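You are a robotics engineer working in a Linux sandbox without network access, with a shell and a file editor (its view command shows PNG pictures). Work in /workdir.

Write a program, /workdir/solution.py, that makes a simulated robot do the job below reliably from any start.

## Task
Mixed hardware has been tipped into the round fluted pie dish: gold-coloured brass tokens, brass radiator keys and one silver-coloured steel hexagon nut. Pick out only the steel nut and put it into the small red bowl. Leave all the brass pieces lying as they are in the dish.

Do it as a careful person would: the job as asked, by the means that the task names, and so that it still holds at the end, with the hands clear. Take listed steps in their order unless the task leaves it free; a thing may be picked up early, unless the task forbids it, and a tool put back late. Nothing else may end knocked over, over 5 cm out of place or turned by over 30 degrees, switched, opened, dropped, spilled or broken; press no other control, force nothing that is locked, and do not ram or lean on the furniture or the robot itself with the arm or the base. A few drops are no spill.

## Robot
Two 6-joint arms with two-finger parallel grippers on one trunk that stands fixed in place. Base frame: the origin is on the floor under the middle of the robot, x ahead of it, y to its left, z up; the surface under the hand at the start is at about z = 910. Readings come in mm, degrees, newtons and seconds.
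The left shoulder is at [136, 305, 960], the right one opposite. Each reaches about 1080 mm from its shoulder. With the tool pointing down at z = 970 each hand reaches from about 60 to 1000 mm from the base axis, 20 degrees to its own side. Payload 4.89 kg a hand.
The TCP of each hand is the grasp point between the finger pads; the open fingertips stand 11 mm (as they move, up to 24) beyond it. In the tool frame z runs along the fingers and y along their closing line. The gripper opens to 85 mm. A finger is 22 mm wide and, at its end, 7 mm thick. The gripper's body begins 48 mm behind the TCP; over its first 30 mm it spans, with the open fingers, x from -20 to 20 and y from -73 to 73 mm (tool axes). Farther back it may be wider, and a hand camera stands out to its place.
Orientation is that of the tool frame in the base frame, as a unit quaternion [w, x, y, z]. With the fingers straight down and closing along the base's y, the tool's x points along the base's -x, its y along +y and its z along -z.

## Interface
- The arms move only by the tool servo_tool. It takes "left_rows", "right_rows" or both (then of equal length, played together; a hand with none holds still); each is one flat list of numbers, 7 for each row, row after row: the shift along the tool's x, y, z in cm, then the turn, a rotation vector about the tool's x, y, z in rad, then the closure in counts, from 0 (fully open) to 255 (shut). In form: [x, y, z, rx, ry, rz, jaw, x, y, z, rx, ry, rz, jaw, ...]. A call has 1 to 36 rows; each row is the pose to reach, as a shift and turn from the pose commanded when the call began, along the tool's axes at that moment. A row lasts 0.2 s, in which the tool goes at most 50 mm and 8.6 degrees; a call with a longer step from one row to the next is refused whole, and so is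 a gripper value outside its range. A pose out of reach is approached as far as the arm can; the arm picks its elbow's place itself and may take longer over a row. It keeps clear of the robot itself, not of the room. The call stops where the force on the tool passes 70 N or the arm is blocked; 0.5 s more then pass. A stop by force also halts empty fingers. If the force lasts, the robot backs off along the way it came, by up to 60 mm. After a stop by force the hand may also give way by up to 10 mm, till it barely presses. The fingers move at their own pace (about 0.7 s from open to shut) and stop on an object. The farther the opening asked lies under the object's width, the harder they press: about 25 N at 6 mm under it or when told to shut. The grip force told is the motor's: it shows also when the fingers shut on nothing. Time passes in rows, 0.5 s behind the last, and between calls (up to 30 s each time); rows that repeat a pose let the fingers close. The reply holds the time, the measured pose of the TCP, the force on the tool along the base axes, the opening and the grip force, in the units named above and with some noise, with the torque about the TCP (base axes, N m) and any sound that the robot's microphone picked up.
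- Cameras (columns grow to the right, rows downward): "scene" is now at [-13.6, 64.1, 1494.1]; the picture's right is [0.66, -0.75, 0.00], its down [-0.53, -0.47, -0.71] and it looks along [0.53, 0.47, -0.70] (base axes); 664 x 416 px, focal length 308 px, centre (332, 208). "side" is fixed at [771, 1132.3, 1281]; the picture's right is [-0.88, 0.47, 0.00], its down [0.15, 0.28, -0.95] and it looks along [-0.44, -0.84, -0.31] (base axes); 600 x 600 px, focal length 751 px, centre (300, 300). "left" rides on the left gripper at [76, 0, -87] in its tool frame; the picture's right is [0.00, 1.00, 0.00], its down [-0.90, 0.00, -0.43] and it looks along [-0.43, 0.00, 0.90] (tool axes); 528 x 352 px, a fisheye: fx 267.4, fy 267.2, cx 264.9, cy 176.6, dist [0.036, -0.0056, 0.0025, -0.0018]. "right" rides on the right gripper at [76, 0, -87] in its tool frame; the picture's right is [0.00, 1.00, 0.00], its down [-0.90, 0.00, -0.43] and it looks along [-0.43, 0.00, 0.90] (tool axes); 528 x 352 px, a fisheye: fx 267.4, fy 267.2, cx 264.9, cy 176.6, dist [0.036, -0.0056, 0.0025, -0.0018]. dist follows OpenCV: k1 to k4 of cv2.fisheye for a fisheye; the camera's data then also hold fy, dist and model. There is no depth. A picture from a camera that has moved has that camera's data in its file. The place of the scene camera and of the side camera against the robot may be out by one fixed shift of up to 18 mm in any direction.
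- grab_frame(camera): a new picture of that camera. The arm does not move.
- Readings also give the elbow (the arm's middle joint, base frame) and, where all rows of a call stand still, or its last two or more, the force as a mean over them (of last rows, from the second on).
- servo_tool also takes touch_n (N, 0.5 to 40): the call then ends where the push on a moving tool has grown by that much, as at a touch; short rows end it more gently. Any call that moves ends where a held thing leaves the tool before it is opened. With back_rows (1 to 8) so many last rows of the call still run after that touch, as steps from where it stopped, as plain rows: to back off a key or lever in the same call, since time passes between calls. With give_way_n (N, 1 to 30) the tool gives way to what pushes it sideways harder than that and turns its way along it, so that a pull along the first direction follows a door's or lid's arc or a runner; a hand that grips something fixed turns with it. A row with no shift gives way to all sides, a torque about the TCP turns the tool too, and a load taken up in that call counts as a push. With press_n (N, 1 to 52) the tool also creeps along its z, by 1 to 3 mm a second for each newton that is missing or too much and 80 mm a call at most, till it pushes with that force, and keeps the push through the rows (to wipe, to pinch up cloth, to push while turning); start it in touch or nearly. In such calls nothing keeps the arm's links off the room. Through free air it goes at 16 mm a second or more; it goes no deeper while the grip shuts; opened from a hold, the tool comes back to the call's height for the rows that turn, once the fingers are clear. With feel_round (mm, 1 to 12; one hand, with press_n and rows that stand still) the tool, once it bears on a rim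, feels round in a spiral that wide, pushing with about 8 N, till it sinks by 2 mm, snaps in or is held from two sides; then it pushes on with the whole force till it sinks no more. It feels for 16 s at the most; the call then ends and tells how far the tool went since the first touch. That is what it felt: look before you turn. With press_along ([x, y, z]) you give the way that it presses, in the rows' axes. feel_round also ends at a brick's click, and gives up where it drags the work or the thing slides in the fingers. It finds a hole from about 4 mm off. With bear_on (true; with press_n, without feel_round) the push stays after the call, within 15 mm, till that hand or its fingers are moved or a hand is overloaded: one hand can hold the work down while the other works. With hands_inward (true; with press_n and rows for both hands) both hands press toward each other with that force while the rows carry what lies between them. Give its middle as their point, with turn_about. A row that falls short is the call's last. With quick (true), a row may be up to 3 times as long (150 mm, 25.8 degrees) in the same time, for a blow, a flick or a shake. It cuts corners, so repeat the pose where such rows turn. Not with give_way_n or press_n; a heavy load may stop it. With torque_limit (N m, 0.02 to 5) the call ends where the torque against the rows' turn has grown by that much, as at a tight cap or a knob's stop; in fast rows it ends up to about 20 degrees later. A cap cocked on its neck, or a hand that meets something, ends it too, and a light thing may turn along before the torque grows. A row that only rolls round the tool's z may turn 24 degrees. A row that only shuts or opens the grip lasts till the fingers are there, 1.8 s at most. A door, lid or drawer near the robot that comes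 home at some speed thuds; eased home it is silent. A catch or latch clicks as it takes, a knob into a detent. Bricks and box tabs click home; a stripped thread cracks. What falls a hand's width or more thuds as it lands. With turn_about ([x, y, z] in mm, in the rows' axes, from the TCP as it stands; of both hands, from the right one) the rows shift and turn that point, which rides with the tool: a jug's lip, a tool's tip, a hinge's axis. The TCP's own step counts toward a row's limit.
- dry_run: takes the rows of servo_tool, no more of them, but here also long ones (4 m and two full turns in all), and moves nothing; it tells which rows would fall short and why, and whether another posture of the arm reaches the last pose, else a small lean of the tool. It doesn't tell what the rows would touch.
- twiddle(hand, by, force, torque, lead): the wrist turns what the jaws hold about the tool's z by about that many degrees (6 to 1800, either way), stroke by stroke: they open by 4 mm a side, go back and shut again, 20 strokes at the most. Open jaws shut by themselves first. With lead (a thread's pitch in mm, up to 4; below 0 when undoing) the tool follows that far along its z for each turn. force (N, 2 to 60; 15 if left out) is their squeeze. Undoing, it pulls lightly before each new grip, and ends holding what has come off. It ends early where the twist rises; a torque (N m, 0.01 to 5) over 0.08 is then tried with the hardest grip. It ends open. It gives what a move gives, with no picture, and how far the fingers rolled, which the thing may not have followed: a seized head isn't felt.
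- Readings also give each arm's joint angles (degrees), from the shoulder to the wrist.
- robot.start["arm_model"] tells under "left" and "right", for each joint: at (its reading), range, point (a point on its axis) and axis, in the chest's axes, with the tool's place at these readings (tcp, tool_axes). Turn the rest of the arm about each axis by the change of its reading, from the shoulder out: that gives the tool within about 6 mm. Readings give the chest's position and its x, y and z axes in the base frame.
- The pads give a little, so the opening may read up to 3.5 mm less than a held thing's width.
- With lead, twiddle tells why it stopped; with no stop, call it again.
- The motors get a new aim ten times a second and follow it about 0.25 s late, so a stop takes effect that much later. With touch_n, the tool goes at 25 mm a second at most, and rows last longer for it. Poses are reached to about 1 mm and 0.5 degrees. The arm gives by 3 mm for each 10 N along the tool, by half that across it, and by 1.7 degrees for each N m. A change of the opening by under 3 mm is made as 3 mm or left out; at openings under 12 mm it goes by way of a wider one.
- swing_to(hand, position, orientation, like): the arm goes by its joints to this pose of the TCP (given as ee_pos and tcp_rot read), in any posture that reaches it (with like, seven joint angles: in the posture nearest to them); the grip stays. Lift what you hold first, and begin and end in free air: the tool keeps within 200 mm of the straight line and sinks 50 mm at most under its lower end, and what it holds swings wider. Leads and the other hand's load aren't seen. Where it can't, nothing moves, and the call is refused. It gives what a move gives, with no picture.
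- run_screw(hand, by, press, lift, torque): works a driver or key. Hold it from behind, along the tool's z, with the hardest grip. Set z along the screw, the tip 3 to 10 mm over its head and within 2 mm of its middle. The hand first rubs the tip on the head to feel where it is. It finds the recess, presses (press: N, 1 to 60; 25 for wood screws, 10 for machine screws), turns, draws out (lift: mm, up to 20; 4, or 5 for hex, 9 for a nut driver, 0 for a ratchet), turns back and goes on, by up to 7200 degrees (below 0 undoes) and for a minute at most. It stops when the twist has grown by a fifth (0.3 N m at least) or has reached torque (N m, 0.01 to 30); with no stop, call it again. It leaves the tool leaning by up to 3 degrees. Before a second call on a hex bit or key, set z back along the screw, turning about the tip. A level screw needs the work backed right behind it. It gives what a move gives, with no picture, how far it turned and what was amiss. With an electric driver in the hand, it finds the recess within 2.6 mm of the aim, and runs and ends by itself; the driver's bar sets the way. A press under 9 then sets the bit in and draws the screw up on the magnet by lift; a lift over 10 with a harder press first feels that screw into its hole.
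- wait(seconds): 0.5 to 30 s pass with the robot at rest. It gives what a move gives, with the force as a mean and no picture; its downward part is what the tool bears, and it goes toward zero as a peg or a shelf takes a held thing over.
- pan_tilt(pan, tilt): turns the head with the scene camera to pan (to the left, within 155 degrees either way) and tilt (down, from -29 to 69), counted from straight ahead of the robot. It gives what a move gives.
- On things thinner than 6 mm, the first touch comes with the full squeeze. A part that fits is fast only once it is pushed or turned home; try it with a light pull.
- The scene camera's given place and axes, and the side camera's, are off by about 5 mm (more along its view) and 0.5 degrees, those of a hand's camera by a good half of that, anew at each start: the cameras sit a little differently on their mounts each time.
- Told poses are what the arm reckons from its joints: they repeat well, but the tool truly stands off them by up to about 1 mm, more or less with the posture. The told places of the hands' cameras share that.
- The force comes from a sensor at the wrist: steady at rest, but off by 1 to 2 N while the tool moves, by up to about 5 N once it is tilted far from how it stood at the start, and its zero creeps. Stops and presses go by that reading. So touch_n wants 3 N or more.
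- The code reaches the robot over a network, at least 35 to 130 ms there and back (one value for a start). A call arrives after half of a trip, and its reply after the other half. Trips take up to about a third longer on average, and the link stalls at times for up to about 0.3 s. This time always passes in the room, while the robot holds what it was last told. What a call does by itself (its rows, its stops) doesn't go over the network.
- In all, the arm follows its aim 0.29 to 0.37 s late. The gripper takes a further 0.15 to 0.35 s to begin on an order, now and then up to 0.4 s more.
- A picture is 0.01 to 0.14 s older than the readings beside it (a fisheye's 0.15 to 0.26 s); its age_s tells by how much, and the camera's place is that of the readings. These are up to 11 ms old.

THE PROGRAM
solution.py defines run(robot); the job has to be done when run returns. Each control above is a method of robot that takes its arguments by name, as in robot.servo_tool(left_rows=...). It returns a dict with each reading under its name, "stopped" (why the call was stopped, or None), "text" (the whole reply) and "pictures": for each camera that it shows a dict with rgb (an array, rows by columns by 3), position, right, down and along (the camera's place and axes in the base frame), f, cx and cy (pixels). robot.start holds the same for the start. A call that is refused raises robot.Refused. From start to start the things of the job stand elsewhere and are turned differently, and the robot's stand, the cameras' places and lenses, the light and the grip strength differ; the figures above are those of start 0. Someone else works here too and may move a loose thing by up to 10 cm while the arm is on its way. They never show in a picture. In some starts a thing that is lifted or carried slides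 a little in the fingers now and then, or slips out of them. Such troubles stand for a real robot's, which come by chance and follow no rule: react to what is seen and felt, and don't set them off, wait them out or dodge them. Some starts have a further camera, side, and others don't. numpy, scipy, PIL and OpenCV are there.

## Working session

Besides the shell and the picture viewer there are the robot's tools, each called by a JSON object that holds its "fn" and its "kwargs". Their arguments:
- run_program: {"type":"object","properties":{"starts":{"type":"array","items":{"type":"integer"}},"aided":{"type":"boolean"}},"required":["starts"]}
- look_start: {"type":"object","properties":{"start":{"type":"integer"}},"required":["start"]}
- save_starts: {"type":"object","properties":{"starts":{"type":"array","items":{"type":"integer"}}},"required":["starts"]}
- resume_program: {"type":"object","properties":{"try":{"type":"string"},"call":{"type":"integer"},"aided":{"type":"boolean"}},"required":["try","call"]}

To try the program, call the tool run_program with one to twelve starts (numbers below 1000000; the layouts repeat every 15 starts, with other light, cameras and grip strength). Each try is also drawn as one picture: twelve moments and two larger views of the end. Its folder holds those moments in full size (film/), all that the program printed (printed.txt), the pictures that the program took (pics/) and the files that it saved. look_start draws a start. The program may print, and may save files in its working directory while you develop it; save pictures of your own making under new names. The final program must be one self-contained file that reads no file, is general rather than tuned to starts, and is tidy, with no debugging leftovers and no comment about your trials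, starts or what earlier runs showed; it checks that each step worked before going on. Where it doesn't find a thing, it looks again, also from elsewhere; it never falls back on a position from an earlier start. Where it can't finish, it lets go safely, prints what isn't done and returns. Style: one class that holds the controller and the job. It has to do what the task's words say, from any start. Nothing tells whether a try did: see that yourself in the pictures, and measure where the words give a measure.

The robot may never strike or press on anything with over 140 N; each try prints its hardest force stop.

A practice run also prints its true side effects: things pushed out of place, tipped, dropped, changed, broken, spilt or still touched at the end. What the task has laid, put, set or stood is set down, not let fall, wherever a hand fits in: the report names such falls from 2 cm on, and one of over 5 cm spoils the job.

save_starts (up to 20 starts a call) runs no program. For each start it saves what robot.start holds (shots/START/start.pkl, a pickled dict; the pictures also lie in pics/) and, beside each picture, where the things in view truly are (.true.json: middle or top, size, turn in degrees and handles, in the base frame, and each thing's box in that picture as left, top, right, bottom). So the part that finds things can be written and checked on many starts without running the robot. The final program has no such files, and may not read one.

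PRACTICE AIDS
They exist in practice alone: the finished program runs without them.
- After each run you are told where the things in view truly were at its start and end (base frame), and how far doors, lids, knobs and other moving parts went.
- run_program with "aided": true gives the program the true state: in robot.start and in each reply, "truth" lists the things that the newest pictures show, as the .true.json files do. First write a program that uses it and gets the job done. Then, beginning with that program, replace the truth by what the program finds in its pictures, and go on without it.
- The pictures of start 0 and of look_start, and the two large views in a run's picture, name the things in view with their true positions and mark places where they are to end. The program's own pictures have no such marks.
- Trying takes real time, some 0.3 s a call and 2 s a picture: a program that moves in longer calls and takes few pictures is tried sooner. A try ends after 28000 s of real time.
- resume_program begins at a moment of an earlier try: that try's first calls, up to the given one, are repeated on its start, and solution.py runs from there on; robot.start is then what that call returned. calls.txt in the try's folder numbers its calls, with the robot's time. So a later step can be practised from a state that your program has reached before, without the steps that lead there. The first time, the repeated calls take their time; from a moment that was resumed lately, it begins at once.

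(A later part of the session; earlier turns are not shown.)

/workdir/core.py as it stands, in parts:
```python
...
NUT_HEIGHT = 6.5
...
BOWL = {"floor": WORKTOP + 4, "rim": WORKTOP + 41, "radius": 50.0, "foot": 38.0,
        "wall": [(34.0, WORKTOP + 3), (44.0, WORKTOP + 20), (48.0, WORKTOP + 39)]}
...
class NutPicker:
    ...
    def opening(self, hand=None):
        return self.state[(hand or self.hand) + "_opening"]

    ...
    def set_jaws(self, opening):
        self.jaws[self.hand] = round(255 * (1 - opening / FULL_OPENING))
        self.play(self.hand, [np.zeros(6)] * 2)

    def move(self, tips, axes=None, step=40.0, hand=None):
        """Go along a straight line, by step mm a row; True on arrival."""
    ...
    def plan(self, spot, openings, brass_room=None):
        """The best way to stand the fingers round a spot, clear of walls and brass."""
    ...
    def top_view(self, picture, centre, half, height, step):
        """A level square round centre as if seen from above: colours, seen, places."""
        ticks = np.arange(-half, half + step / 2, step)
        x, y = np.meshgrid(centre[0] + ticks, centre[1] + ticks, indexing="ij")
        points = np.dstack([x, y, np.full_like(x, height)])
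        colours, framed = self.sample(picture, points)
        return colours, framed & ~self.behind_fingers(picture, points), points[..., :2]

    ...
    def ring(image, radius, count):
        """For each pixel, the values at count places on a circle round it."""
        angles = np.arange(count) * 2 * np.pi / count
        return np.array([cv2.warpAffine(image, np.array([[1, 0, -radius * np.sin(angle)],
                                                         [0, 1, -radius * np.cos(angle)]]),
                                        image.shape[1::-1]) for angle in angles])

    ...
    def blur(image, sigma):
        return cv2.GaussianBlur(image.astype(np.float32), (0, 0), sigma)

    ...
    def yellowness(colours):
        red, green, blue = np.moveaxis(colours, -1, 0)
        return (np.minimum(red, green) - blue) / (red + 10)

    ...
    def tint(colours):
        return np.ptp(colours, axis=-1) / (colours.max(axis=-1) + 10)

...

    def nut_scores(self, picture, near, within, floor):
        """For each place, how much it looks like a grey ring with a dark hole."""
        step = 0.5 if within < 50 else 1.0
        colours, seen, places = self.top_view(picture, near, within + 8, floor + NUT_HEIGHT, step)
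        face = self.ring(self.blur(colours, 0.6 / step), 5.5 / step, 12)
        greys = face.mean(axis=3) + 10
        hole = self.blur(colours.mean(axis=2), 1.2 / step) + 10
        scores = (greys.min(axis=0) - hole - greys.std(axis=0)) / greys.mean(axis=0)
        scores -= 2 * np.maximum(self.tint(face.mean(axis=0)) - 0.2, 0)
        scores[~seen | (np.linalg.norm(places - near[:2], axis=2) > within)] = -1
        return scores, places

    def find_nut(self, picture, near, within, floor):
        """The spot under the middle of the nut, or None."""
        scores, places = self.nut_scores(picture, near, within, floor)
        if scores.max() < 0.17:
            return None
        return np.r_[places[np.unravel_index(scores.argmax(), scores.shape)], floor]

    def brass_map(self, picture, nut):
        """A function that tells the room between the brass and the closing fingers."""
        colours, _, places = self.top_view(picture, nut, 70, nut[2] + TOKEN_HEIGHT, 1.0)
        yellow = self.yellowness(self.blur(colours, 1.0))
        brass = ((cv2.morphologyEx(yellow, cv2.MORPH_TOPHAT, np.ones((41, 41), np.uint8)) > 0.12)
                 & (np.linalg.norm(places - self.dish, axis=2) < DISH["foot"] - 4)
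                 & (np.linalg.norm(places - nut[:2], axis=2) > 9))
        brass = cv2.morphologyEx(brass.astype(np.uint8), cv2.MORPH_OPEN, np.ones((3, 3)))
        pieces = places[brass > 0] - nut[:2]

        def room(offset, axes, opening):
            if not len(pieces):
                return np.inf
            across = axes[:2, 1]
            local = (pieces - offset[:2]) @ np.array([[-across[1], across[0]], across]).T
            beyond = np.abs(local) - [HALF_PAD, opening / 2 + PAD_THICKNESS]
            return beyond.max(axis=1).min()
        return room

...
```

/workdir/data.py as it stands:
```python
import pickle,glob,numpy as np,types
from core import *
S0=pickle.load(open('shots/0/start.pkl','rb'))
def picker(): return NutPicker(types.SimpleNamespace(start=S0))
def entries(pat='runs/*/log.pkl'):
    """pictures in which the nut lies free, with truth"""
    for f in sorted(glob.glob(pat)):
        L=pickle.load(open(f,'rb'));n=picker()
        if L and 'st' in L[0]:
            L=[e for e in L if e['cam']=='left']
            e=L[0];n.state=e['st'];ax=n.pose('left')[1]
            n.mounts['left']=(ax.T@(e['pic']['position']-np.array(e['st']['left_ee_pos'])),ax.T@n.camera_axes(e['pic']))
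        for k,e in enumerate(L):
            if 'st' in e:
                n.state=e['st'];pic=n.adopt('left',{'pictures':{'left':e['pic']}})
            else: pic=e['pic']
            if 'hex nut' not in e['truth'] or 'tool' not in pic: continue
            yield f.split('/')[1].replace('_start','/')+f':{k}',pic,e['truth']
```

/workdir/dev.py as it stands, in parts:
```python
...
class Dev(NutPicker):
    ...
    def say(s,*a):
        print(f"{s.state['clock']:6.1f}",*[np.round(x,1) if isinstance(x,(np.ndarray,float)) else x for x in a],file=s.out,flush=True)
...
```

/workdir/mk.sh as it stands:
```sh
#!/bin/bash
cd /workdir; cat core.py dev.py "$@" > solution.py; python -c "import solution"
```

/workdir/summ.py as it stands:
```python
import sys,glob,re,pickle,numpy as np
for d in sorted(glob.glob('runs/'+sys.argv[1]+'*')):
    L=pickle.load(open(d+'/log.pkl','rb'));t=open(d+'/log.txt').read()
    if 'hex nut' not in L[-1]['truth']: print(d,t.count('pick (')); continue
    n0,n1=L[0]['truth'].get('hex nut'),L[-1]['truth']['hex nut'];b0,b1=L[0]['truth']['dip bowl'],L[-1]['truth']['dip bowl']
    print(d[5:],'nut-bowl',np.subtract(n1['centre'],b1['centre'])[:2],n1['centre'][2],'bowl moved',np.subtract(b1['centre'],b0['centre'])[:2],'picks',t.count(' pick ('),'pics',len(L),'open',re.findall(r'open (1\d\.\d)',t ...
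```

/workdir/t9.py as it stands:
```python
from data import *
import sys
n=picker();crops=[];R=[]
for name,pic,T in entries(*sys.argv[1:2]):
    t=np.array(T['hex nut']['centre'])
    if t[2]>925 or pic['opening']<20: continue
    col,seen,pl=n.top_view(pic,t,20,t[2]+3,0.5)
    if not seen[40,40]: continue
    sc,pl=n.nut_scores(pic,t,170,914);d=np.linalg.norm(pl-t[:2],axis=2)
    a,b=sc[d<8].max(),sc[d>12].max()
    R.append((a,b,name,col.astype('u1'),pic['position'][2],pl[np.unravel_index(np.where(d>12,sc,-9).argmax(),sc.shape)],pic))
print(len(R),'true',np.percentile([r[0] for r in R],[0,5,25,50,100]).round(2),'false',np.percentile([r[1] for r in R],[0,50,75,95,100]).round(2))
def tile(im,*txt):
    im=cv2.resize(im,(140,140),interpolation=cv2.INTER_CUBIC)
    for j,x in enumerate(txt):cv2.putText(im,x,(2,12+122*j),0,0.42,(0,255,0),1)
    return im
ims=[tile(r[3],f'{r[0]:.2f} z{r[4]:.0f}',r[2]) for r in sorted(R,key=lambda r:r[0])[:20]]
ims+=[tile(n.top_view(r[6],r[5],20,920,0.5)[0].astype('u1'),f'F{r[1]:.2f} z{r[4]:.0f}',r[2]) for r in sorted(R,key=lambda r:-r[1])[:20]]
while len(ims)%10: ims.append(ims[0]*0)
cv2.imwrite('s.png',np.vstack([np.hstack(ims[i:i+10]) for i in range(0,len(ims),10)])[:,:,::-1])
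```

```bash
cd /workdir; python summ.py 007
```

```text
007_start200 nut-bowl [-2.  2.] 918.0 bowl moved [0. 0.] picks 1 pics 7 open ['16.8'] cal ['[ 0.2  2.  -0. ]'] t 30.6
007_start201 nut-bowl [ 1. -3.] 918.0 bowl moved [0. 0.] picks 1 pics 7 open ['16.8'] cal ['[ 2.2  1.5 -0. ]'] t 33.9
007_start202 nut-bowl [-1. -1.] 918.0 bowl moved [0. 0.] picks 1 pics 7 open ['16.8'] cal ['[ 0.8 -0.8 -0. ]'] t 35.6
007_start203 nut-bowl [2. 0.] 918.0 bowl moved [0. 0.] picks 2 pics 9 open ['16.7'] cal ['[-1.2 -0.  -0. ]'] t 37.4
007_start204 nut-bowl [ 1. -1.] 918.0 bowl moved [0. 0.] picks 1 pics 10 open ['16.8'] cal ['[ 2.5 -1.8 -0. ]'] t 40.5
007_start205 nut-bowl [ 3. -4.] 918.0 bowl moved [0. 0.] picks 1 pics 7 open ['16.8'] cal ['[-0.8  2.5 -0. ]'] t 32.4
007_start206 nut-bowl [-1. -2.] 918.0 bowl moved [0. 0.] picks 1 pics 7 open ['16.8'] cal ['[-1.   3.2 -0. ]'] t 34.1
007_start207 nut-bowl [-1. -4.] 918.0 bowl moved [0. 0.] picks 1 pics 7 open ['16.8'] cal ['[ 4.5 -1.  -0. ]'] t 32.9
007_start208 nut-bowl [1. 1.] 918.0 bowl moved [0. 0.] picks 2 pics 10 open ['16.0'] cal ['[-0.8  3.5 -0. ]'] t 43.2
007_start209 nut-bowl [ 0. -1.] 918.0 bowl moved [0. 0.] picks 1 pics 7 open ['16.7'] cal ['[-0.8  0.2 -0. ]'] t 32.6
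007_start210 nut-bowl [-1. -4.] 918.0 bowl moved [0. 0.] picks 2 pics 9 open ['16.9'] cal ['[-0.  -3.2 -0. ]'] t 37.6
007_start211 nut-bowl [ 2. -2.] 918.0 bowl moved [0. 0.] picks 1 pics 7 open ['16.8'] cal ['[ 2.2  2.8 -0. ]'] t 31.9
```

```bash
cd /workdir; for s in 203 204 208 210; do echo "== $s"; grep -v "look_at\|find_rim\|survey\|search" runs/007_start$s/log.txt | sed 's/{.opening.: [0-9.]*}, //; s/stopped in row.*/STOP/; s/bowl \[.*//; s/ F \[[^]]*\]//' | awk '/pick .* True/{print; exit} NR>4{print}' | cut -c1-190; done
```

```text
== 203
   6.2 find_nut ([717.3, -48.4], 170, 914.0) -> [713.3, -49.4, 914.0] 
   6.2 find_nut ([713.3, -49.4, 914.0], 15, 917.0) -> [712.8, -48.9, 917.0] 
   6.2 plan ([712.8, -48.9, 917.0], (34.0, 28.0, 24.0), 'fn') -> {'cost': 0.0, 'tips': [712.8, -48.9, 917.0], 'axes': [0.0, 0.0, -1.0], 'opening': 34.0, 'crowded': 0.0} 
   8.3   play l 2  [ 717.4  -47.9 1066.8] open 34.4 
   9.8   play l 4  [713.  -48.5 967.3] open 34.4 
   9.8  snap 2 left true nut [697.0, -74.0, 920.0] 0 
   9.8 calibrate ({'opening': 34.4},) -> None [-1.2 -0.  -0. ]
   9.8 find_nut ([712.8, -48.9, 917.0], 14, 917.0) -> None 
   9.8 pick ([712.8, -48.9, 917.0], {'opening': 85.1}) -> False 
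  12.1   play l 4  [ 712.9  -49.  1066.6] open 85.1 
  12.1  snap 3 left true nut [697.0, -74.0, 920.0] 0 
  12.1 find_nut ([713.0, -48.5, 967.3], 170, 914.0) -> [697.0, -75.5, 914.0] 
  12.1 find_nut ([697.0, -75.5, 914.0], 15, 917.0) -> [697.0, -74.5, 917.0] 
  12.1 plan ([697.0, -74.5, 917.0], (34.0, 28.0, 24.0), 'fn') -> {'cost': 0.7, 'tips': [697.0, -74.5, 917.0], 'axes': [0.0, 0.0, -1.0], 'opening': 34.0, 'crowded': 0.0} 
  14.1   play l 2  [ 712.9  -49.  1066.6] open 34.0 
  16.2   play l 7  [697.1 -74.3 967. ] open 34.0 
  16.2  snap 4 left true nut [697.0, -74.0, 920.0] 0 
  16.2 find_nut ([697.0, -74.5, 917.0], 14, 917.0) -> [696.5, -74.5, 917.0] 
  20.9   play l 23 {'touch_n': 4} [696.5 -74.3 915.9] open 34.0 STOP
  20.9 touch_down ([696.5, -74.5, 917.0],) -> 915.9 
  20.9  snap 5 left true nut [697.0, -74.0, 920.0] 0 
  20.9 find_nut ([696.5, -74.5, 917.0], 20, 917.0) -> [696.0, -74.5, 917.0] 
  22.1   play l 2  [696.6 -74.3 917. ] open 34.0 
  23.6   play l 2  [696.6 -74.3 917.1] open 16.7 
  25.1   play l 4  [697.  -74.3 967.2] open 16.7 
  25.1 pick ([697.0, -74.5, 917.0], {'opening': 85.1}) -> True 
== 204
   8.2  snap 1 left true nut [644.0, -120.0, 920.0] 0 
   8.2 find_nut ([650.9, -116.9], 170, 914.0) -> None 
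  11.1   play l 10  [ 848.8  141.5 1065.8] open 85.3 
  11.1  snap 2 left true nut [644.0, -120.0, 920.0] 0 
  11.1 find_nut ([857.4, 137.5], 170, 914.0) -> None 
  13.2   play l 6  [ 753.2   10.3 1067.6] open 85.3 
  13.2  snap 3 left true nut [644.0, -120.0, 920.0] 0 
  13.2 find_nut ([754.2, 10.3], 170, 914.0) -> [646.2, -120.7, 914.0] 
  15.2   play l 6  [ 645.5 -120.8 1046.4] open 85.3 
  15.2  snap 4 left true nut [644.0, -120.0, 920.0] 0 
  15.2 find_nut ([646.2, -120.7, 914.0], 15, 914.0) -> [647.2, -121.2, 914.0] 
  15.2 find_nut ([646.2, -120.7, 914.0], 15, 917.0) -> [646.2, -120.7, 917.0] 
  15.2 plan ([646.2, -120.7, 917.0], (34.0, 28.0, 24.0), 'fn') -> {'cost': 0.0, 'tips': [646.2, -120.7, 917.0], 'axes': [0.0, 0.0, -1.0], 'opening': 34.0, 'crowded': 0.0} 
  17.3   play l 2  [ 645.7 -120.8 1046.5] open 33.6 
  18.6   play l 3  [ 647.  -120.9  967.1] open 33.6 
  18.6  snap 5 left true nut [644.0, -120.0, 920.0] 0 
  18.6 calibrate ({'opening': 33.6},) -> None [ 2.5 -1.8 -0. ]
  18.6 find_nut ([646.2, -120.7, 917.0], 14, 917.0) -> [643.2, -119.2, 917.0] 
  23.2   play l 23 {'touch_n': 4} [ 643.2 -118.9  915.8] open 33.6 STOP
  23.2 touch_down ([643.2, -119.2, 917.0],) -> 915.8 
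  23.2  snap 6 left true nut [644.0, -120.0, 920.0] 0 
  23.2 find_nut ([643.2, -119.2, 917.0], 20, 917.0) -> [642.7, -119.2, 917.0] 
  24.4   play l 2  [ 643.1 -118.8  917. ] open 33.6 
  26.1   play l 2  [ 643.  -118.8  917. ] open 16.8 
  27.7   play l 4  [ 643.  -119.   967.5] open 16.8 
  27.7 pick ([646.2, -120.7, 917.0], {'opening': 85.3}) -> True 
== 208
   6.8 find_nut ([682.2, -80.9], 170, 914.0) -> [677.2, -85.9, 914.0] 
   6.8 find_nut ([677.2, -85.9, 914.0], 15, 917.0) -> [676.2, -85.4, 917.0] 
   6.8 plan ([676.2, -85.4, 917.0], (34.0, 28.0, 24.0), 'fn') -> {'cost': 0.0, 'tips': [676.2, -85.4, 917.0], 'axes': [0.0, 0.0, -1.0], 'opening': 34.0, 'crowded': 0.0} 
   8.8   play l 2  [ 682.3  -81.5 1067.2] open 34.0 
  10.2   play l 4  [676.4 -85.2 966.9] open 34.0 
  10.2  snap 2 left true nut [679.0, -85.0, 920.0] 0 
  10.2 calibrate ({'opening': 34.0},) -> None [-0.8  3.5 -0. ]
  10.2 find_nut ([676.2, -85.4, 917.0], 14, 917.0) -> [678.2, -84.4, 917.0] 
  14.8   play l 23 {'touch_n': 4} [678.1 -84.9 916.4] open 34.4 STOP
  14.8 touch_down ([678.2, -84.4, 917.0],) -> 916.4 
  14.8  snap 3 left true nut [670.0, -125.0, 920.0] 0 
  14.8 find_nut ([678.2, -84.4, 917.0], 20, 917.0) -> None 
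  14.8 pick ([676.2, -85.4, 917.0], {'opening': 85.2}) -> False 
  16.4   play l 4  [678.2 -85.2 966.7] open 34.0 
  17.8   play l 4  [ 677.5  -84.2 1066.8] open 85.2 
  17.8  snap 4 left true nut [670.0, -125.0, 920.0] 0 
  17.8 find_nut ([678.1, -84.9, 916.4], 170, 914.0) -> [670.1, -123.9, 914.0] 
  17.8 find_nut ([670.1, -123.9, 914.0], 15, 917.0) -> [669.6, -122.9, 917.0] 
  17.8 plan ([669.6, -122.9, 917.0], (34.0, 28.0, 24.0), 'fn') -> {'cost': 0.3, 'tips': [669.6, -122.9, 917.0], 'axes': [0.0, 0.0, -1.0], 'opening': 34.0, 'crowded': 0.0} 
  19.7   play l 2  [ 677.5  -84.2 1066.7] open 34.0 
  21.2   play l 4  [ 670.5 -123.6  967.3] open 34.0 
  21.2  snap 5 left true nut [670.0, -125.0, 920.0] 0 
  21.2 find_nut ([669.6, -122.9, 917.0], 14, 917.0) -> [668.6, -124.9, 917.0] 
  25.7   play l 23 {'touch_n': 4} [ 668.5 -124.4  916.3] open 34.0 STOP
  25.7 touch_down ([668.6, -124.9, 917.0],) -> 916.3 
  25.7  snap 6 left true nut [670.0, -125.0, 920.0] 0 
  25.7 find_nut ([668.6, -124.9, 917.0], 20, 917.0) -> [669.1, -124.9, 917.0] 
  26.9   play l 2  [ 668.5 -124.7  917.2] open 34.0 
  28.5   play l 2  [ 668.4 -124.7  917.3] open 16.0 
  30.0   play l 4  [ 668.  -124.5  967.4] open 16.0 
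  30.0 pick ([669.6, -122.9, 917.0], {'opening': 85.2}) -> True 
== 210
   6.1 find_nut ([488.0, 418.7], 170, 914.0) -> [488.0, 421.7, 914.0] 
   6.1 find_nut ([488.0, 421.7, 914.0], 15, 917.0) -> [487.5, 421.2, 917.0] 
   6.1 plan ([487.5, 421.2, 917.0], (34.0, 28.0, 24.0), 'fn') -> {'cost': 0.0, 'tips': [487.5, 421.2, 917.0], 'axes': [0.0, 0.0, -1.0], 'opening': 34.0, 'crowded': 0.0} 
   8.0   play l 2  [ 488.3  419.  1067.3] open 34.1 
   9.5   play l 4  [487.5 421.1 967.1] open 34.1 
   9.5  snap 2 left true nut [462.0, 409.0, 920.0] 0 
   9.5 calibrate ({'opening': 34.1},) -> None [-0.  -3.2 -0. ]
   9.5 find_nut ([487.5, 421.2, 917.0], 14, 917.0) -> None 
   9.5 pick ([487.5, 421.2, 917.0], {'opening': 85.3}) -> False 
  11.8   play l 4  [ 487.5  421.3 1067. ] open 85.3 
  11.8  snap 3 left true nut [462.0, 409.0, 920.0] 0 
  11.8 find_nut ([487.5, 421.1, 967.1], 170, 914.0) -> [461.5, 408.1, 914.0] 
  11.8 find_nut ([461.5, 408.1, 914.0], 15, 917.0) -> [461.0, 408.6, 917.0] 
  11.8 plan ([461.0, 408.6, 917.0], (34.0, 28.0, 24.0), 'fn') -> {'cost': 3.7, 'tips': [466.9, 409.4, 917.0], 'axes': [0.0, 0.0, -1.0], 'opening': 34.0, 'crowded': 0.0} 
  14.3   play l 2  [ 487.6  421.3 1067.1] open 34.1 
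  15.8   play l 4  [466.8 409.3 966.5] open 34.1 
  15.8  snap 4 left true nut [462.0, 409.0, 920.0] 0 
  15.8 find_nut ([461.0, 408.6, 917.0], 14, 917.0) -> [460.0, 408.6, 917.0] 
  20.2   play l 23 {'touch_n': 4} [466.3 409.5 916.2] open 34.1 STOP
  20.2 touch_down ([465.9, 409.4, 917.0],) -> 916.2 
  20.2  snap 5 left true nut [462.0, 409.0, 920.0] 0 
  20.2 find_nut ([460.0, 408.6, 917.0], 20, 917.0) -> [461.0, 409.1, 917.0] 
  21.4   play l 2  [466.3 409.5 917.5] open 34.1 
  23.1   play l 2  [466.3 409.4 917.5] open 16.9 
  24.6   play l 4  [466.1 409.4 967.7] open 16.9 
  24.6 pick ([461.0, 408.6, 917.0], {'opening': 85.3}) -> True 
```

```bash
cd /workdir; python t9.py
```

```text
143 true [-0.28  0.31  0.54  0.64  0.82] false [-0.01  0.01  0.02  0.08  0.61]
```

View /workdir/s.png

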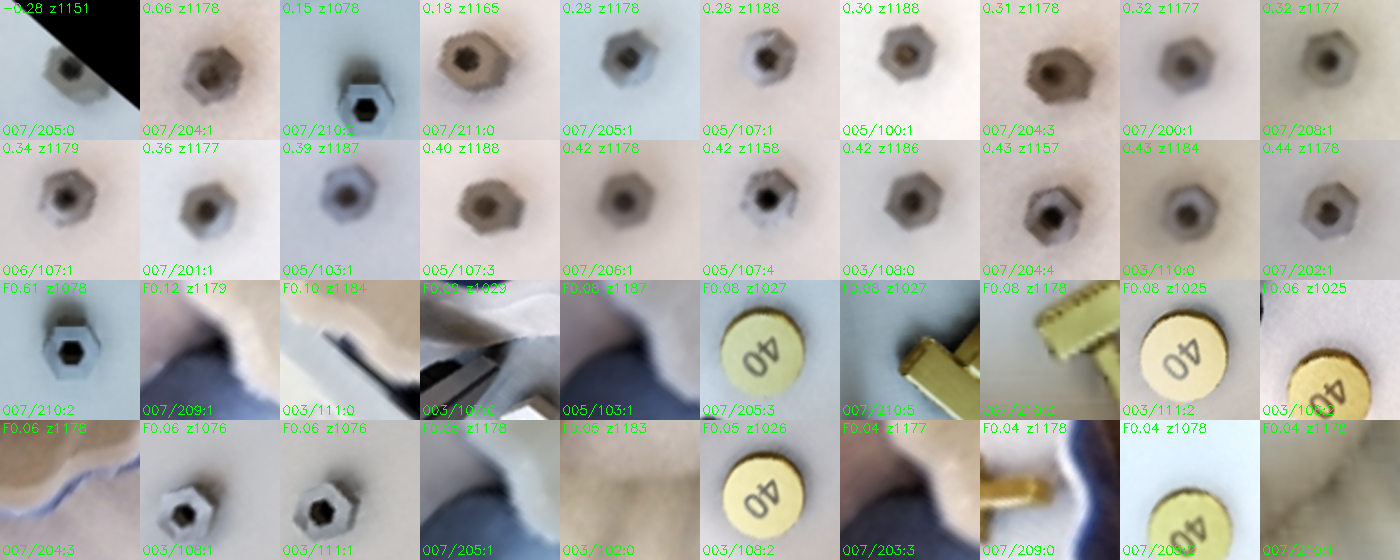

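```bash
cd /workdir; cat > t10.py <<'E'
from data import *
import sys,itertools
n=picker();F=[]
for name,pic,T in entries():
    t=np.array(T['hex nut']['centre'])
    if t[2]>925 or pic['opening']<20 or name in('007/210:2','007/205:0'): continue
    if not n.top_view(pic,t,20,t[2]+3,0.5)[1][40,40]: continue
    step=1.
    col,seen,pl=n.top_view(pic,t,178,920.5,step)
    b=n.blur(col,0.6);face=n.ring(b,5.5,12);out=n.ring(b,11.5,12)
    g=face.mean(3)+10;hole=n.blur(col.mean(2),1.2)+10;m=g.mean(0)
    c=face.mean(0)
    ol=np.sort(np.abs(np.log((out+10)/(c+10))).max(3),axis=0)
    f=dict(mn=(g.min(0)-hole)/m,me=(m-hole)/m,sd=g.std(0)/m,tint=n.tint(c),o0=ol[0],o2=ol[2],yel=n.yellowness(c)-n.yellowness(np.median(out,0)))
    d=np.linalg.norm(pl-t[:2],axis=2);ok=seen&(d<170)&(f['me']>-0.05)&(f['mn']>-0.2)&(f['me']+f['o2']>0.08)
    F.append((name,{k:v[ok] for k,v in f.items()},d[ok],pl[ok]))
pickle.dump(F,open('feat.pkl','wb'))
E
python t10.py; cat > t11.py <<'E'
import pickle,numpy as np,itertools
F=pickle.load(open('feat.pkl','rb'));R=[]
for ws,wt,t0,wo,cap,k in itertools.product((0.5,1),(1,2),(0.2,0.3),(0,0.5,1),(0.3,0.5),('o0','o2')):
    a=[];b=[]
    for name,f,d,pl in F:
        s=f['mn']-ws*f['sd']-wt*np.maximum(f['tint']-t0,0)+wo*np.minimum(f[k],cap)
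        a.append(s[d<7].max());b.append(s[d>14].max(initial=0))
    a=np.sort(a);b=np.sort(b)[::-1]
    R.append((a[:3].mean()-b[:3].mean(),(ws,wt,t0,wo,cap,k),a[:4].round(2),b[:4].round(2)))
for r in sorted(R,key=lambda r:-r[0])[:8]:print(r)
E
python t11.py
```

```text
(np.float32(0.026945338), (1, 1, 0.2, 0.5, 0.5, 'o0'), array([-0.06,  0.31,  0.44,  0.44], dtype=float32), array([0.23, 0.21, 0.17, 0.16], dtype=float32))
(np.float32(0.022283137), (1, 2, 0.2, 0.5, 0.5, 'o0'), array([-0.06,  0.31,  0.42,  0.44], dtype=float32), array([0.23, 0.21, 0.17, 0.15], dtype=float32))
(np.float32(0.014931887), (1, 2, 0.3, 0.5, 0.5, 'o0'), array([-0.06,  0.31,  0.44,  0.44], dtype=float32), array([0.23, 0.21, 0.21, 0.19], dtype=float32))
(np.float32(0.012347758), (1, 1, 0.3, 0.5, 0.5, 'o0'), array([-0.06,  0.31,  0.44,  0.44], dtype=float32), array([0.23, 0.21, 0.21, 0.2 ], dtype=float32))
(np.float32(0.008707374), (1, 2, 0.2, 1, 0.5, 'o0'), array([0.09, 0.47, 0.52, 0.55], dtype=float32), array([0.37, 0.34, 0.34, 0.31], dtype=float32))
(np.float32(0.0003784299), (1, 1, 0.2, 1, 0.5, 'o0'), array([0.11, 0.47, 0.52, 0.55], dtype=float32), array([0.38, 0.37, 0.35, 0.35], dtype=float32))
(np.float32(-0.010707021), (1, 1, 0.2, 0.5, 0.3, 'o0'), array([-0.06,  0.21,  0.42,  0.43], dtype=float32), array([0.23, 0.21, 0.17, 0.16], dtype=float32))
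(np.float32(-0.0110164285), (0.5, 1, 0.2, 0.5, 0.5, 'o0'), array([0.02, 0.38, 0.47, 0.48], dtype=float32), array([0.32, 0.31, 0.28, 0.26], dtype=float32))
```

```bash
cd /workdir; cat >> t11.py <<'E'
ws,wt,t0,wo,cap,k=1,2,0.2,0.5,0.5,'o0'
A=[]
for name,f,d,pl in F:
    s=f['mn']-ws*f['sd']-wt*np.maximum(f['tint']-t0,0)+wo*np.minimum(f[k],cap)
    i=np.where(d<7,s,-9).argmax();j=np.where(d>14,s,-9).argmax()
    A.append((s[i],name,{k:round(float(v[i]),2) for k,v in f.items()},s[j],round(d[j]),{k:round(float(v[j]),2) for k,v in f.items()}))
for a in sorted(A,key=lambda a:a[0])[:5]:print(round(a[0],2),*a[1:3])
for a in sorted(A,key=lambda a:-a[3])[:5]:print('F',round(a[3],2),a[1],*a[4:])
E
python t11.py | tail -10
```

```text
-0.06 007/211:0 {'mn': 0.03, 'me': 0.26, 'sd': 0.17, 'tint': 0.12, 'o0': 0.15, 'o2': 0.2, 'yel': 0.01}
0.31 007/204:1 {'mn': 0.19, 'me': 0.43, 'sd': 0.12, 'tint': 0.14, 'o0': 0.5, 'o2': 0.54, 'yel': 0.02}
0.42 007/204:3 {'mn': 0.47, 'me': 0.51, 'sd': 0.03, 'tint': 0.27, 'o0': 0.21, 'o2': 0.44, 'yel': 0.1}
0.44 005/107:1 {'mn': 0.38, 'me': 0.52, 'sd': 0.12, 'tint': 0.05, 'o0': 0.35, 'o2': 0.36, 'yel': -0.02}
0.44 007/208:1 {'mn': 0.42, 'me': 0.57, 'sd': 0.09, 'tint': 0.14, 'o0': 0.23, 'o2': 0.28, 'yel': -0.0}
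F 0.23 003/107:6 28 {'mn': 0.27, 'me': 0.53, 'sd': 0.18, 'tint': 0.02, 'o0': 0.28, 'o2': 0.41, 'yel': 0.08}
F 0.21 007/210:5 52 {'mn': 0.28, 'me': 0.52, 'sd': 0.2, 'tint': 0.17, 'o0': 0.26, 'o2': 0.35, 'yel': 0.33}
F 0.17 007/209:1 163 {'mn': 0.26, 'me': 0.5, 'sd': 0.13, 'tint': 0.16, 'o0': 0.09, 'o2': 0.37, 'yel': -0.15}
F 0.15 005/103:1 161 {'mn': 0.25, 'me': 0.47, 'sd': 0.17, 'tint': 0.18, 'o0': 0.13, 'o2': 0.24, 'yel': -0.17}
F 0.15 003/106:2 55 {'mn': 0.19, 'me': 0.39, 'sd': 0.13, 'tint': 0.19, 'o0': 0.16, 'o2': 0.22, 'yel': 0.13}
```

```bash
cd /workdir; python - <<'E'
s=open('core.py').read()
old=s[s.index("    def nut_scores"):s.index("    def brass_map")]
new='''    def nut_scores(self, picture, near, within, floor):
        """For each place, how much it looks like a grey ring with a dark hole."""
        step = 0.5 if within < 50 else 1.0
        colours, seen, places = self.top_view(picture, near, within + 12, floor + NUT_HEIGHT, step)
        face, around = (self.ring(self.blur(colours, 0.6 / step), radius / step, 12)
                        for radius in (5.5, 11.5))
        colour, greys = face.mean(axis=0), face.mean(axis=3) + 10
        hole = self.blur(colours.mean(axis=2), 1.2 / step) + 10
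        depth = (greys.min(axis=0) - hole - greys.std(axis=0)) / greys.mean(axis=0)
        outline = np.abs(np.log((around + 10) / (colour + 10))).max(axis=3).min(axis=0)
        brassy = self.yellowness(colour) - self.yellowness(np.median(around, axis=0))
        scores = (depth + np.minimum(outline, 0.5) / 2
                  - np.maximum(self.tint(colour) - 0.2, 0) - 2 * np.maximum(brassy - 0.12, 0))
        scores[~seen | (np.linalg.norm(places - near[:2], axis=2) > within)] = -1
        return scores, places

    def find_nut(self, picture, near, within, floor):
        """The spot under the middle of the nut, or None."""
        scores, places = self.nut_scores(picture, near, within, floor)
        if scores.max() < 0.27:
            return None
        return np.r_[places[np.unravel_index(scores.argmax(), scores.shape)], floor]

'''
s=s.replace(old,new)
open('core.py','w').write(s)
E
cat > drop.py <<'E'


class Drop(Dev):
    drops=3
    def over_bowl(s):
        if not hasattr(s,'rng'): s.rng=np.random.default_rng(int(s.robot.start['pictures']['left']['rgb'].sum()))
        if s.drops==0: return super().over_bowl()
        s.drops-=1
        u=s.bowl-s.dish;L=np.linalg.norm(u);u/=L
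        if s.drops==0: p=s.dish+u*s.rng.uniform(128,max(130,L-52))+s.rng.normal(0,6,2)
        else:
            a=s.rng.uniform(0,6.28);p=s.dish+s.rng.uniform(45,112)*np.array([np.cos(a),np.sin(a)])
        pl=s.plan(np.r_[s.bowl,BOWL['floor']],(28.,))
        s.move(np.r_[p,967],pl['axes'] if s.drops==0 else None,step=25)
        s.set_jaws(24);s.set_jaws(0);s.say('DROPPED at',p)
        return None
def run(robot):
    Drop(robot).run()
E
./mk.sh drop.py
```

```text
(no output)
```

{"fn": "run_program", "kwargs": {"starts": [220,221,222,223], "aided": true}}

```text
start 220: the program ran to its end; ended at 159 s after 86 calls; force stops 0; side effects: none; picture: runs/008_start220/film.png
truly, at the start (base frame, mm): hex nut middle [679.0, -85.0, 920.0], turned -45.0 degrees; dip bowl middle [911.0, 32.0, 930.0], turned 156.0 degrees; dryer token middle [633.0, -131.0, 918.0], turned -45.0 degrees; dryer token middle [615.0, -63.0, 918.0], turned -45.0 degrees
truly, at the end (base frame, mm): hex nut middle [726.0, -2.0, 920.0], turned -160.0 degrees; dip bowl middle [911.0, 32.0, 930.0], turned 156.0 degrees; dryer token middle [725.0, -38.0, 918.0], turned -45.0 degrees; pie dish middle [679.0, -84.0, 932.0], turned -45.0 degrees; radiator key middle [664.0, -11.0, 921.0], turned 95.0 degrees; radiator key middle [752.0, -101.0, 921.0], turned -15.0 degrees; dryer token middle [615.0, -63.0, 918.0], turned -45.0 degrees; dryer token middle [700.0, -148.0, 918.0], turned -45.0 degrees; dryer token middle [633.0, -130.0, 918.0], turned -45.0 degrees; kitchen scale tare button middle [798.0, -211.0, 929.0], slid to -0.0 (shut 0.0, open 2.0); kitchen scale middle [898.0, -233.0, 919.0], turned -135.0 degrees; bean measure middle [979.0, -53.0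, 950.0], turned -45.0 degrees; bowl cupboard drawer middle [627.0, -206.0, 755.0], slid to 0.0 (shut 0.0, open 400.0); wooden spoon middle [809.0, -331.0, 916.0], turned -45.0 degrees; lettuce heart middle [649.0, -387.0, 933.0], turned -37.0 degrees; coffee mill crank middle [1083.0, -48.0, 1106.0], turned to -0.0 degrees (shut 0.0, open 360.0)
truly, parts that move: coffee mill crank turns from 0 (shut) to 360 (open) degrees: -0 at the start, -0 to -0 on the way, -0 at the end; coffee mill drawer slides from 0 (shut) to 85 (open) mm: 0 at the start, 0 to 0 on the way, 0 at the end; kitchen scale tare button slides from 0 (shut) to 2 (open) mm: -0 at the start, -0 to -0 on the way, -0 at the end; bowl cupboard drawer slides from 0 (shut) to 400 (open) mm: 0 at the start, 0 to 0 on the way, 0 at the end
Not done: the nut is not known to be in the red bowl, as the nut could not be brought to the bowl.
t 158.8 pics 24 picks 8

start 221: the program ran to its end; ended at 149 s after 94 calls; force stops 0; side effects: none; picture: runs/008_start221/film.png
truly, at the start (base frame, mm): hex nut middle [643.0, -120.0, 920.0], turned -45.0 degrees; dip bowl middle [826.0, 107.0, 930.0], turned 159.0 degrees; radiator key middle [628.0, -47.0, 921.0], turned 95.0 degrees; dryer token middle [580.0, -99.0, 918.0], turned -45.0 degrees; dryer token middle [598.0, -166.0, 918.0], turned -45.0 degrees; dryer token middle [689.0, -74.0, 918.0], turned -45.0 degrees; pie dish middle [643.0, -120.0, 932.0], turned -45.0 degrees
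truly, at the end (base frame, mm): hex nut middle [724.0, -175.0, 920.0], turned -31.0 degrees; dip bowl middle [826.0, 107.0, 930.0], turned 159.0 degrees; pie dish middle [645.0, -122.0, 932.0], turned -45.0 degrees; dryer token middle [666.0, -185.0, 918.0], turned -45.0 degrees; radiator key middle [721.0, -134.0, 921.0], turned -13.0 degrees; dryer token middle [691.0, -75.0, 918.0], turned -45.0 degrees; dryer token middle [599.0, -167.0, 918.0], turned -45.0 degrees; radiator key middle [630.0, -48.0, 921.0], turned 95.0 degrees; dryer token middle [581.0, -100.0, 918.0], turned -45.0 degrees; kitchen scale tare button middle [763.0, -247.0, 929.0], slid to -0.0 (shut 0.0, open 2.0); kitchen scale middle [863.0, -269.0, 919.0], turned -135.0 degrees; bowl cupboard drawer middle [592.0, -241.0, 755.0], slid to 0.0 (shut 0.0, open 400.0); wooden spoon middle [774.0, -366.0, 916.0], turned -45.0 degrees; bean measure middle [944.0, -88.0, 950.0], turned -45.0 degrees; lettuce heart middle [614.0, -422.0, 933.0], turned -37.0 degrees; lettuce heart middle [560.0, -476.0, 933.0], turned -51.0 degrees
truly, parts that move: coffee mill crank turns from 0 (shut) to 360 (open) degrees: -0 at the start, -0 to -0 on the way, -0 at the end; coffee mill drawer slides from 0 (shut) to 85 (open) mm: 0 at the start, 0 to 0 on the way, 0 at the end; kitchen scale tare button slides from 0 (shut) to 2 (open) mm: -0 at the start, -0 to -0 on the way, -0 at the end; bowl cupboard drawer slides from 0 (shut) to 400 (open) mm: 0 at the start, 0 to 0 on the way, 0 at the end
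Not done: the nut is not known to be in the red bowl, as the nut could not be brought to the bowl.
t 149.4 pics 25 picks 8

start 222: the program ran to its end; ended at 159 s after 92 calls; force stops 0; side effects: none; picture: runs/008_start222/film.png
truly, at the start (base frame, mm): hex nut middle [679.0, -85.0, 920.0], turned -45.0 degrees; dip bowl middle [837.0, 177.0, 930.0], turned 86.0 degrees; dryer token middle [633.0, -131.0, 918.0], turned -45.0 degrees; dryer token middle [615.0, -64.0, 918.0], turned -45.0 degrees; pie dish middle [679.0, -85.0, 932.0], turned -45.0 degrees; radiator key middle [664.0, -12.0, 921.0], turned 95.0 degrees; dryer token middle [700.0, -148.0, 918.0], turned -45.0 degrees; dryer token middle [725.0, -39.0, 918.0], turned -45.0 degrees; radiator key middle [752.0, -101.0, 921.0], turned -15.0 degrees; lettuce heart middle [649.0, -387.0, 933.0], turned -37.0 degrees; lettuce heart middle [596.0, -440.0, 933.0], turned -51.0 degrees
truly, at the end (base frame, mm): hex nut middle [757.0, -28.0, 920.0], turned -66.0 degrees; dip bowl middle [837.0, 177.0, 930.0], turned 86.0 degrees; dryer token middle [725.0, -39.0, 918.0], turned -45.0 degrees; pie dish middle [679.0, -85.0, 932.0], turned -45.0 degrees; radiator key middle [752.0, -101.0, 921.0], turned -15.0 degrees; radiator key middle [664.0, -12.0, 921.0], turned 95.0 degrees; dryer token middle [700.0, -148.0, 918.0], turned -45.0 degrees; dryer token middle [615.0, -64.0, 918.0], turned -45.0 degrees; dryer token middle [633.0, -131.0, 918.0], turned -45.0 degrees; kitchen scale tare button middle [798.0, -211.0, 929.0], slid to -0.0 (shut 0.0, open 2.0); kitchen scale middle [898.0, -233.0, 919.0], turned -135.0 degrees; bean measure middle [979.0, -53.0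, 950.0], turned -45.0 degrees; bowl cupboard drawer middle [627.0, -206.0, 755.0], slid to 0.0 (shut 0.0, open 400.0); wooden spoon middle [809.0, -331.0, 916.0], turned -45.0 degrees; lettuce heart middle [649.0, -387.0, 933.0], turned -37.0 degrees; coffee mill crank middle [1083.0, -49.0, 1106.0], turned to -0.0 degrees (shut 0.0, open 360.0)
truly, parts that move: coffee mill crank turns from 0 (shut) to 360 (open) degrees: -0 at the start, -0 to -0 on the way, -0 at the end; coffee mill drawer slides from 0 (shut) to 85 (open) mm: 0 at the start, 0 to 0 on the way, 0 at the end; baking chest top drawer slides from 0 (shut) to 400 (open) mm: 0 at the start, 0 to 0 on the way, 0 at the end; kitchen scale tare button slides from 0 (shut) to 2 (open) mm: -0 at the start, -0 to -0 on the way, -0 at the end; bowl cupboard drawer slides from 0 (shut) to 400 (open) mm: 0 at the start, 0 to 0 on the way, 0 at the end
Not done: the nut is not known to be in the red bowl, as the nut could not be brought to the bowl.
t 158.9 pics 26 picks 8

start 223: the program ran to its end; ended at 93 s after 57 calls; force stops 0; side effects: none; picture: runs/008_start223/film.png
truly, at the start (base frame, mm): hex nut middle [679.0, -85.0, 920.0], turned -45.0 degrees; dip bowl middle [913.0, 77.0, 930.0], turned -50.0 degrees; dryer token middle [633.0, -131.0, 918.0], turned -45.0 degrees; dryer token middle [615.0, -63.0, 918.0], turned -45.0 degrees; pie dish middle [679.0, -85.0, 932.0], turned -45.0 degrees; dryer token middle [700.0, -148.0, 918.0], turned -45.0 degrees; radiator key middle [664.0, -11.0, 921.0], turned 95.0 degrees; lettuce heart middle [649.0, -387.0, 933.0], turned -37.0 degrees; lettuce heart middle [596.0, -440.0, 933.0], turned -51.0 degrees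; radiator key middle [752.0, -101.0, 921.0], turned -15.0 degrees; dryer token middle [725.0, -39.0, 918.0], turned -45.0 degrees; kitchen scale tare button middle [798.0, -211.0, 929.0], slid to -0.0 (shut 0.0, open 2.0)
truly, at the end (base frame, mm): hex nut middle [898.0, 20.0, 913.0], turned 139.0 degrees; dip bowl middle [913.0, 77.0, 930.0], turned -50.0 degrees; bean measure middle [979.0, -53.0, 950.0], turned -45.0 degrees; dryer token middle [725.0, -39.0, 918.0], turned -45.0 degrees; radiator key middle [752.0, -101.0, 921.0], turned -15.0 degrees; coffee mill crank middle [1083.0, -48.0, 1106.0], turned to -0.0 degrees (shut 0.0, open 360.0); radiator key middle [664.0, -11.0, 921.0], turned 95.0 degrees; pie dish middle [679.0, -85.0, 932.0], turned -45.0 degrees; worktop sponge middle [1075.0, 99.0, 925.0]; coffee mill drawer middle [1116.0, 16.0, 941.0], slid to 0.0 (shut 0.0, open 85.0); dryer token middle [700.0, -147.0, 918.0], turned -45.0 degrees; kitchen scale tare button middle [798.0, -211.0, 929.0], slid to -0.0 (shut 0.0, open 2.0); hand coffee mill middle [1131.0, 0.0, 992.0], turned -135.0 degrees; dryer token middle [615.0, -63.0, 918.0], turned -45.0 degrees; kitchen scale middle [898.0, -233.0, 919.0], turned -135.0 degrees; dryer token middle [633.0, -131.0, 918.0], turned -45.0 degrees
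truly, parts that move: kitchen scale tare button slides from 0 (shut) to 2 (open) mm: -0 at the start, -0 to -0 on the way, -0 at the end; coffee mill crank turns from 0 (shut) to 360 (open) degrees: -0 at the start, -0 to -0 on the way, -0 at the end; coffee mill drawer slides from 0 (shut) to 85 (open) mm: 0 at the start, 0 to 0 on the way, 0 at the end; bowl cupboard drawer slides from 0 (shut) to 400 (open) mm: 0 at the start, 0 to 0 on the way, 0 at the end
Not done: the nut is not known to be in the red bowl, as the fingers cannot get at the nut.
t 93.0 pics 16 picks 5
```

```bash
cd /workdir; cat > lg.sh <<'E'
#!/bin/bash
grep -v "look_at\|find_rim\|survey\|search" $1/log.txt | sed "s/{.opening.: [0-9.]*}, //; s/stopped in row.*/STOP/; s/bowl \[.*//; s/, (34.0[^)]*), 'fn'//; s/'//g" | cut -c1-170
E
chmod +x lg.sh; ./lg.sh runs/008_start220 | grep -v " play l [0-9]*  " | grep -v "170, 914" | awk '/DROPPED/{n++} n>=1' | head -70
```

```text
  30.6 DROPPED at [735.7 -30.1]
  30.6 place () -> False 
  32.1  snap 6 left true nut [722.0, -6.0, 920.0] 0 
  32.1 find_nut ([717.9, -7.3, 914.0], 15, 917.0) -> [716.9, -7.3, 917.0] 
  32.1 plan ([716.9, -7.3, 917.0]) -> {cost: 16.8, tips: [716.9, -7.3, 923.3], axes: [0.22, 0.53, -0.82], opening: 34.0, crowded: 0.0} 
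  39.1  snap 7 left true nut [722.0, -6.0, 920.0] 0 
  39.1 find_nut ([716.9, -7.3, 917.0], 14, 917.0) -> [719.9, -8.3, 917.0] 
  43.9   play l 23 {touch_n: 4} [720.2  -7.7 922.2] open 34.3 F [2.1, -0.4, -1.0] STOP
  43.9 touch_down ([719.9, -8.3, 923.3],) -> 915.8 
  43.9  snap 8 left true nut [722.0, -6.0, 920.0] 0 
  43.9 find_nut ([719.9, -8.3, 917.0], 20, 917.0) -> [719.9, -6.8, 917.0] 
  48.2 pick ([716.9, -7.3, 917.0], {opening: 84.7}) -> False 
  54.0  snap 9 left true nut [722.0, -3.0, 920.0] 0 
  54.0 find_nut ([718.8, -3.4, 914.0], 15, 917.0) -> [718.3, -3.4, 917.0] 
  54.0 plan ([718.3, -3.4, 917.0]) -> {cost: 17.3, tips: [717.1, -6.2, 923.3], axes: [0.22, 0.53, -0.82], opening: 34.0, crowded: 0.0} 
  61.0  snap 10 left true nut [722.0, -3.0, 920.0] 0 
  61.0 find_nut ([718.3, -3.4, 917.0], 14, 917.0) -> [721.8, -4.4, 917.0] 
  65.8   play l 23 {touch_n: 4} [721.6  -5.8 922.1] open 34.3 F [2.0, -0.2, -0.7] STOP
  65.8 touch_down ([720.6, -7.2, 923.3],) -> 915.8 
  65.8  snap 11 left true nut [722.0, -3.0, 920.0] 0 
  65.8 find_nut ([721.8, -4.4, 917.0], 20, 917.0) -> [721.3, -2.9, 917.0] 
  70.6 pick ([718.3, -3.4, 917.0], {opening: 85.2}) -> False 
  76.3  snap 12 left true nut [724.0, -1.0, 920.0] 0 
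  76.3 find_nut ([723.5, -0.8, 914.0], 15, 917.0) -> [722.5, -0.3, 917.0] 
  76.3 plan ([722.5, -0.3, 917.0]) -> {cost: 25.4, tips: [720.2, -5.9, 923.3], axes: [0.22, 0.53, -0.82], opening: 24.0, crowded: 0.0} 
  83.2  snap 13 left true nut [724.0, -1.0, 920.0] 0 
  83.2 find_nut ([722.5, -0.3, 917.0], 14, 917.0) -> [723.0, -2.8, 917.0] 
  87.8   play l 23 {touch_n: 4} [721.   -7.1 922.8] open 23.5 F [2.2, 0.2, -1.1] STOP
  87.8 touch_down ([720.7, -8.4, 923.3],) -> 916.4 
  87.8  snap 14 left true nut [724.0, -1.0, 920.0] 0 
  87.8 find_nut ([723.0, -2.8, 917.0], 20, 917.0) -> [723.5, -1.3, 917.0] 
  92.0 pick ([722.5, -0.3, 917.0], {opening: 85.2}) -> False 
  97.7  snap 15 left true nut [724.0, -1.0, 920.0] 0 
  97.7 find_nut ([721.8, -1.6, 914.0], 15, 917.0) -> [721.3, -1.6, 917.0] 
  97.7 plan ([721.3, -1.6, 917.0]) -> {cost: 22.6, tips: [719.0, -7.2, 923.3], axes: [0.22, 0.53, -0.82], opening: 28.0, crowded: 0.0} 
 104.4  snap 16 left true nut [724.0, -1.0, 920.0] 0 
 104.4 find_nut ([721.3, -1.6, 917.0], 14, 917.0) -> [722.8, -3.1, 917.0] 
 109.1   play l 23 {touch_n: 4} [721.   -7.8 922.5] open 27.6 F [2.1, 0.1, -0.5] STOP
 109.1 touch_down ([720.5, -8.7, 923.3],) -> 916.1 
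 109.1  snap 17 left true nut [724.0, -1.0, 920.0] 0 
 109.1 find_nut ([722.8, -3.1, 917.0], 20, 917.0) -> [723.3, -1.6, 917.0] 
 113.6 pick ([721.3, -1.6, 917.0], {opening: 85.2}) -> False 
 119.4  snap 18 left true nut [724.0, -1.0, 920.0] 0 
 119.4 find_nut ([722.9, -1.1, 914.0], 15, 917.0) -> [721.9, -0.6, 917.0] 
 119.4 plan ([721.9, -0.6, 917.0]) -> {cost: 24.4, tips: [719.6, -6.2, 923.3], axes: [0.22, 0.53, -0.82], opening: 24.0, crowded: 0.0} 
 126.6  snap 19 left true nut [724.0, -1.0, 920.0] 0 
 126.6 find_nut ([721.9, -0.6, 917.0], 14, 917.0) -> [723.4, -3.1, 917.0] 
 131.3   play l 23 {touch_n: 4} [721.4  -7.6 922.8] open 24.5 F [1.8, 0.2, -1.2] STOP
 131.3 touch_down ([721.1, -8.7, 923.3],) -> 916.4 
 131.3  snap 20 left true nut [724.0, -1.0, 920.0] 0 
 131.3 find_nut ([723.4, -3.1, 917.0], 20, 917.0) -> [722.9, -0.6, 917.0] 
 135.6 pick ([721.9, -0.6, 917.0], {opening: 85.2}) -> False 
 141.3  snap 21 left true nut [725.0, -1.0, 920.0] 0 
 141.3 find_nut ([720.2, -2.0, 914.0], 15, 917.0) -> [720.2, -1.0, 917.0] 
 141.3 plan ([720.2, -1.0, 917.0]) -> {cost: 22.0, tips: [717.9, -6.6, 923.3], axes: [0.22, 0.53, -0.82], opening: 28.0, crowded: 0.0} 
 148.2  snap 22 left true nut [725.0, -1.0, 920.0] 0 
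 148.2 find_nut ([720.2, -1.0, 917.0], 14, 917.0) -> [725.2, -2.5, 917.0] 
 153.0   play l 23 {touch_n: 4} [723.1  -7.  922.6] open 28.3 F [2.2, 0.1, -1.0] STOP
 153.0 touch_down ([722.9, -8.1, 923.3],) -> 916.3 
 153.0  snap 23 left true nut [725.0, -1.0, 920.0] 0 
 153.0 find_nut ([725.2, -2.5, 917.0], 20, 917.0) -> [724.2, -1.5, 917.0] 
 157.2 pick ([720.2, -1.0, 917.0], {opening: 85.2}) -> False 
```

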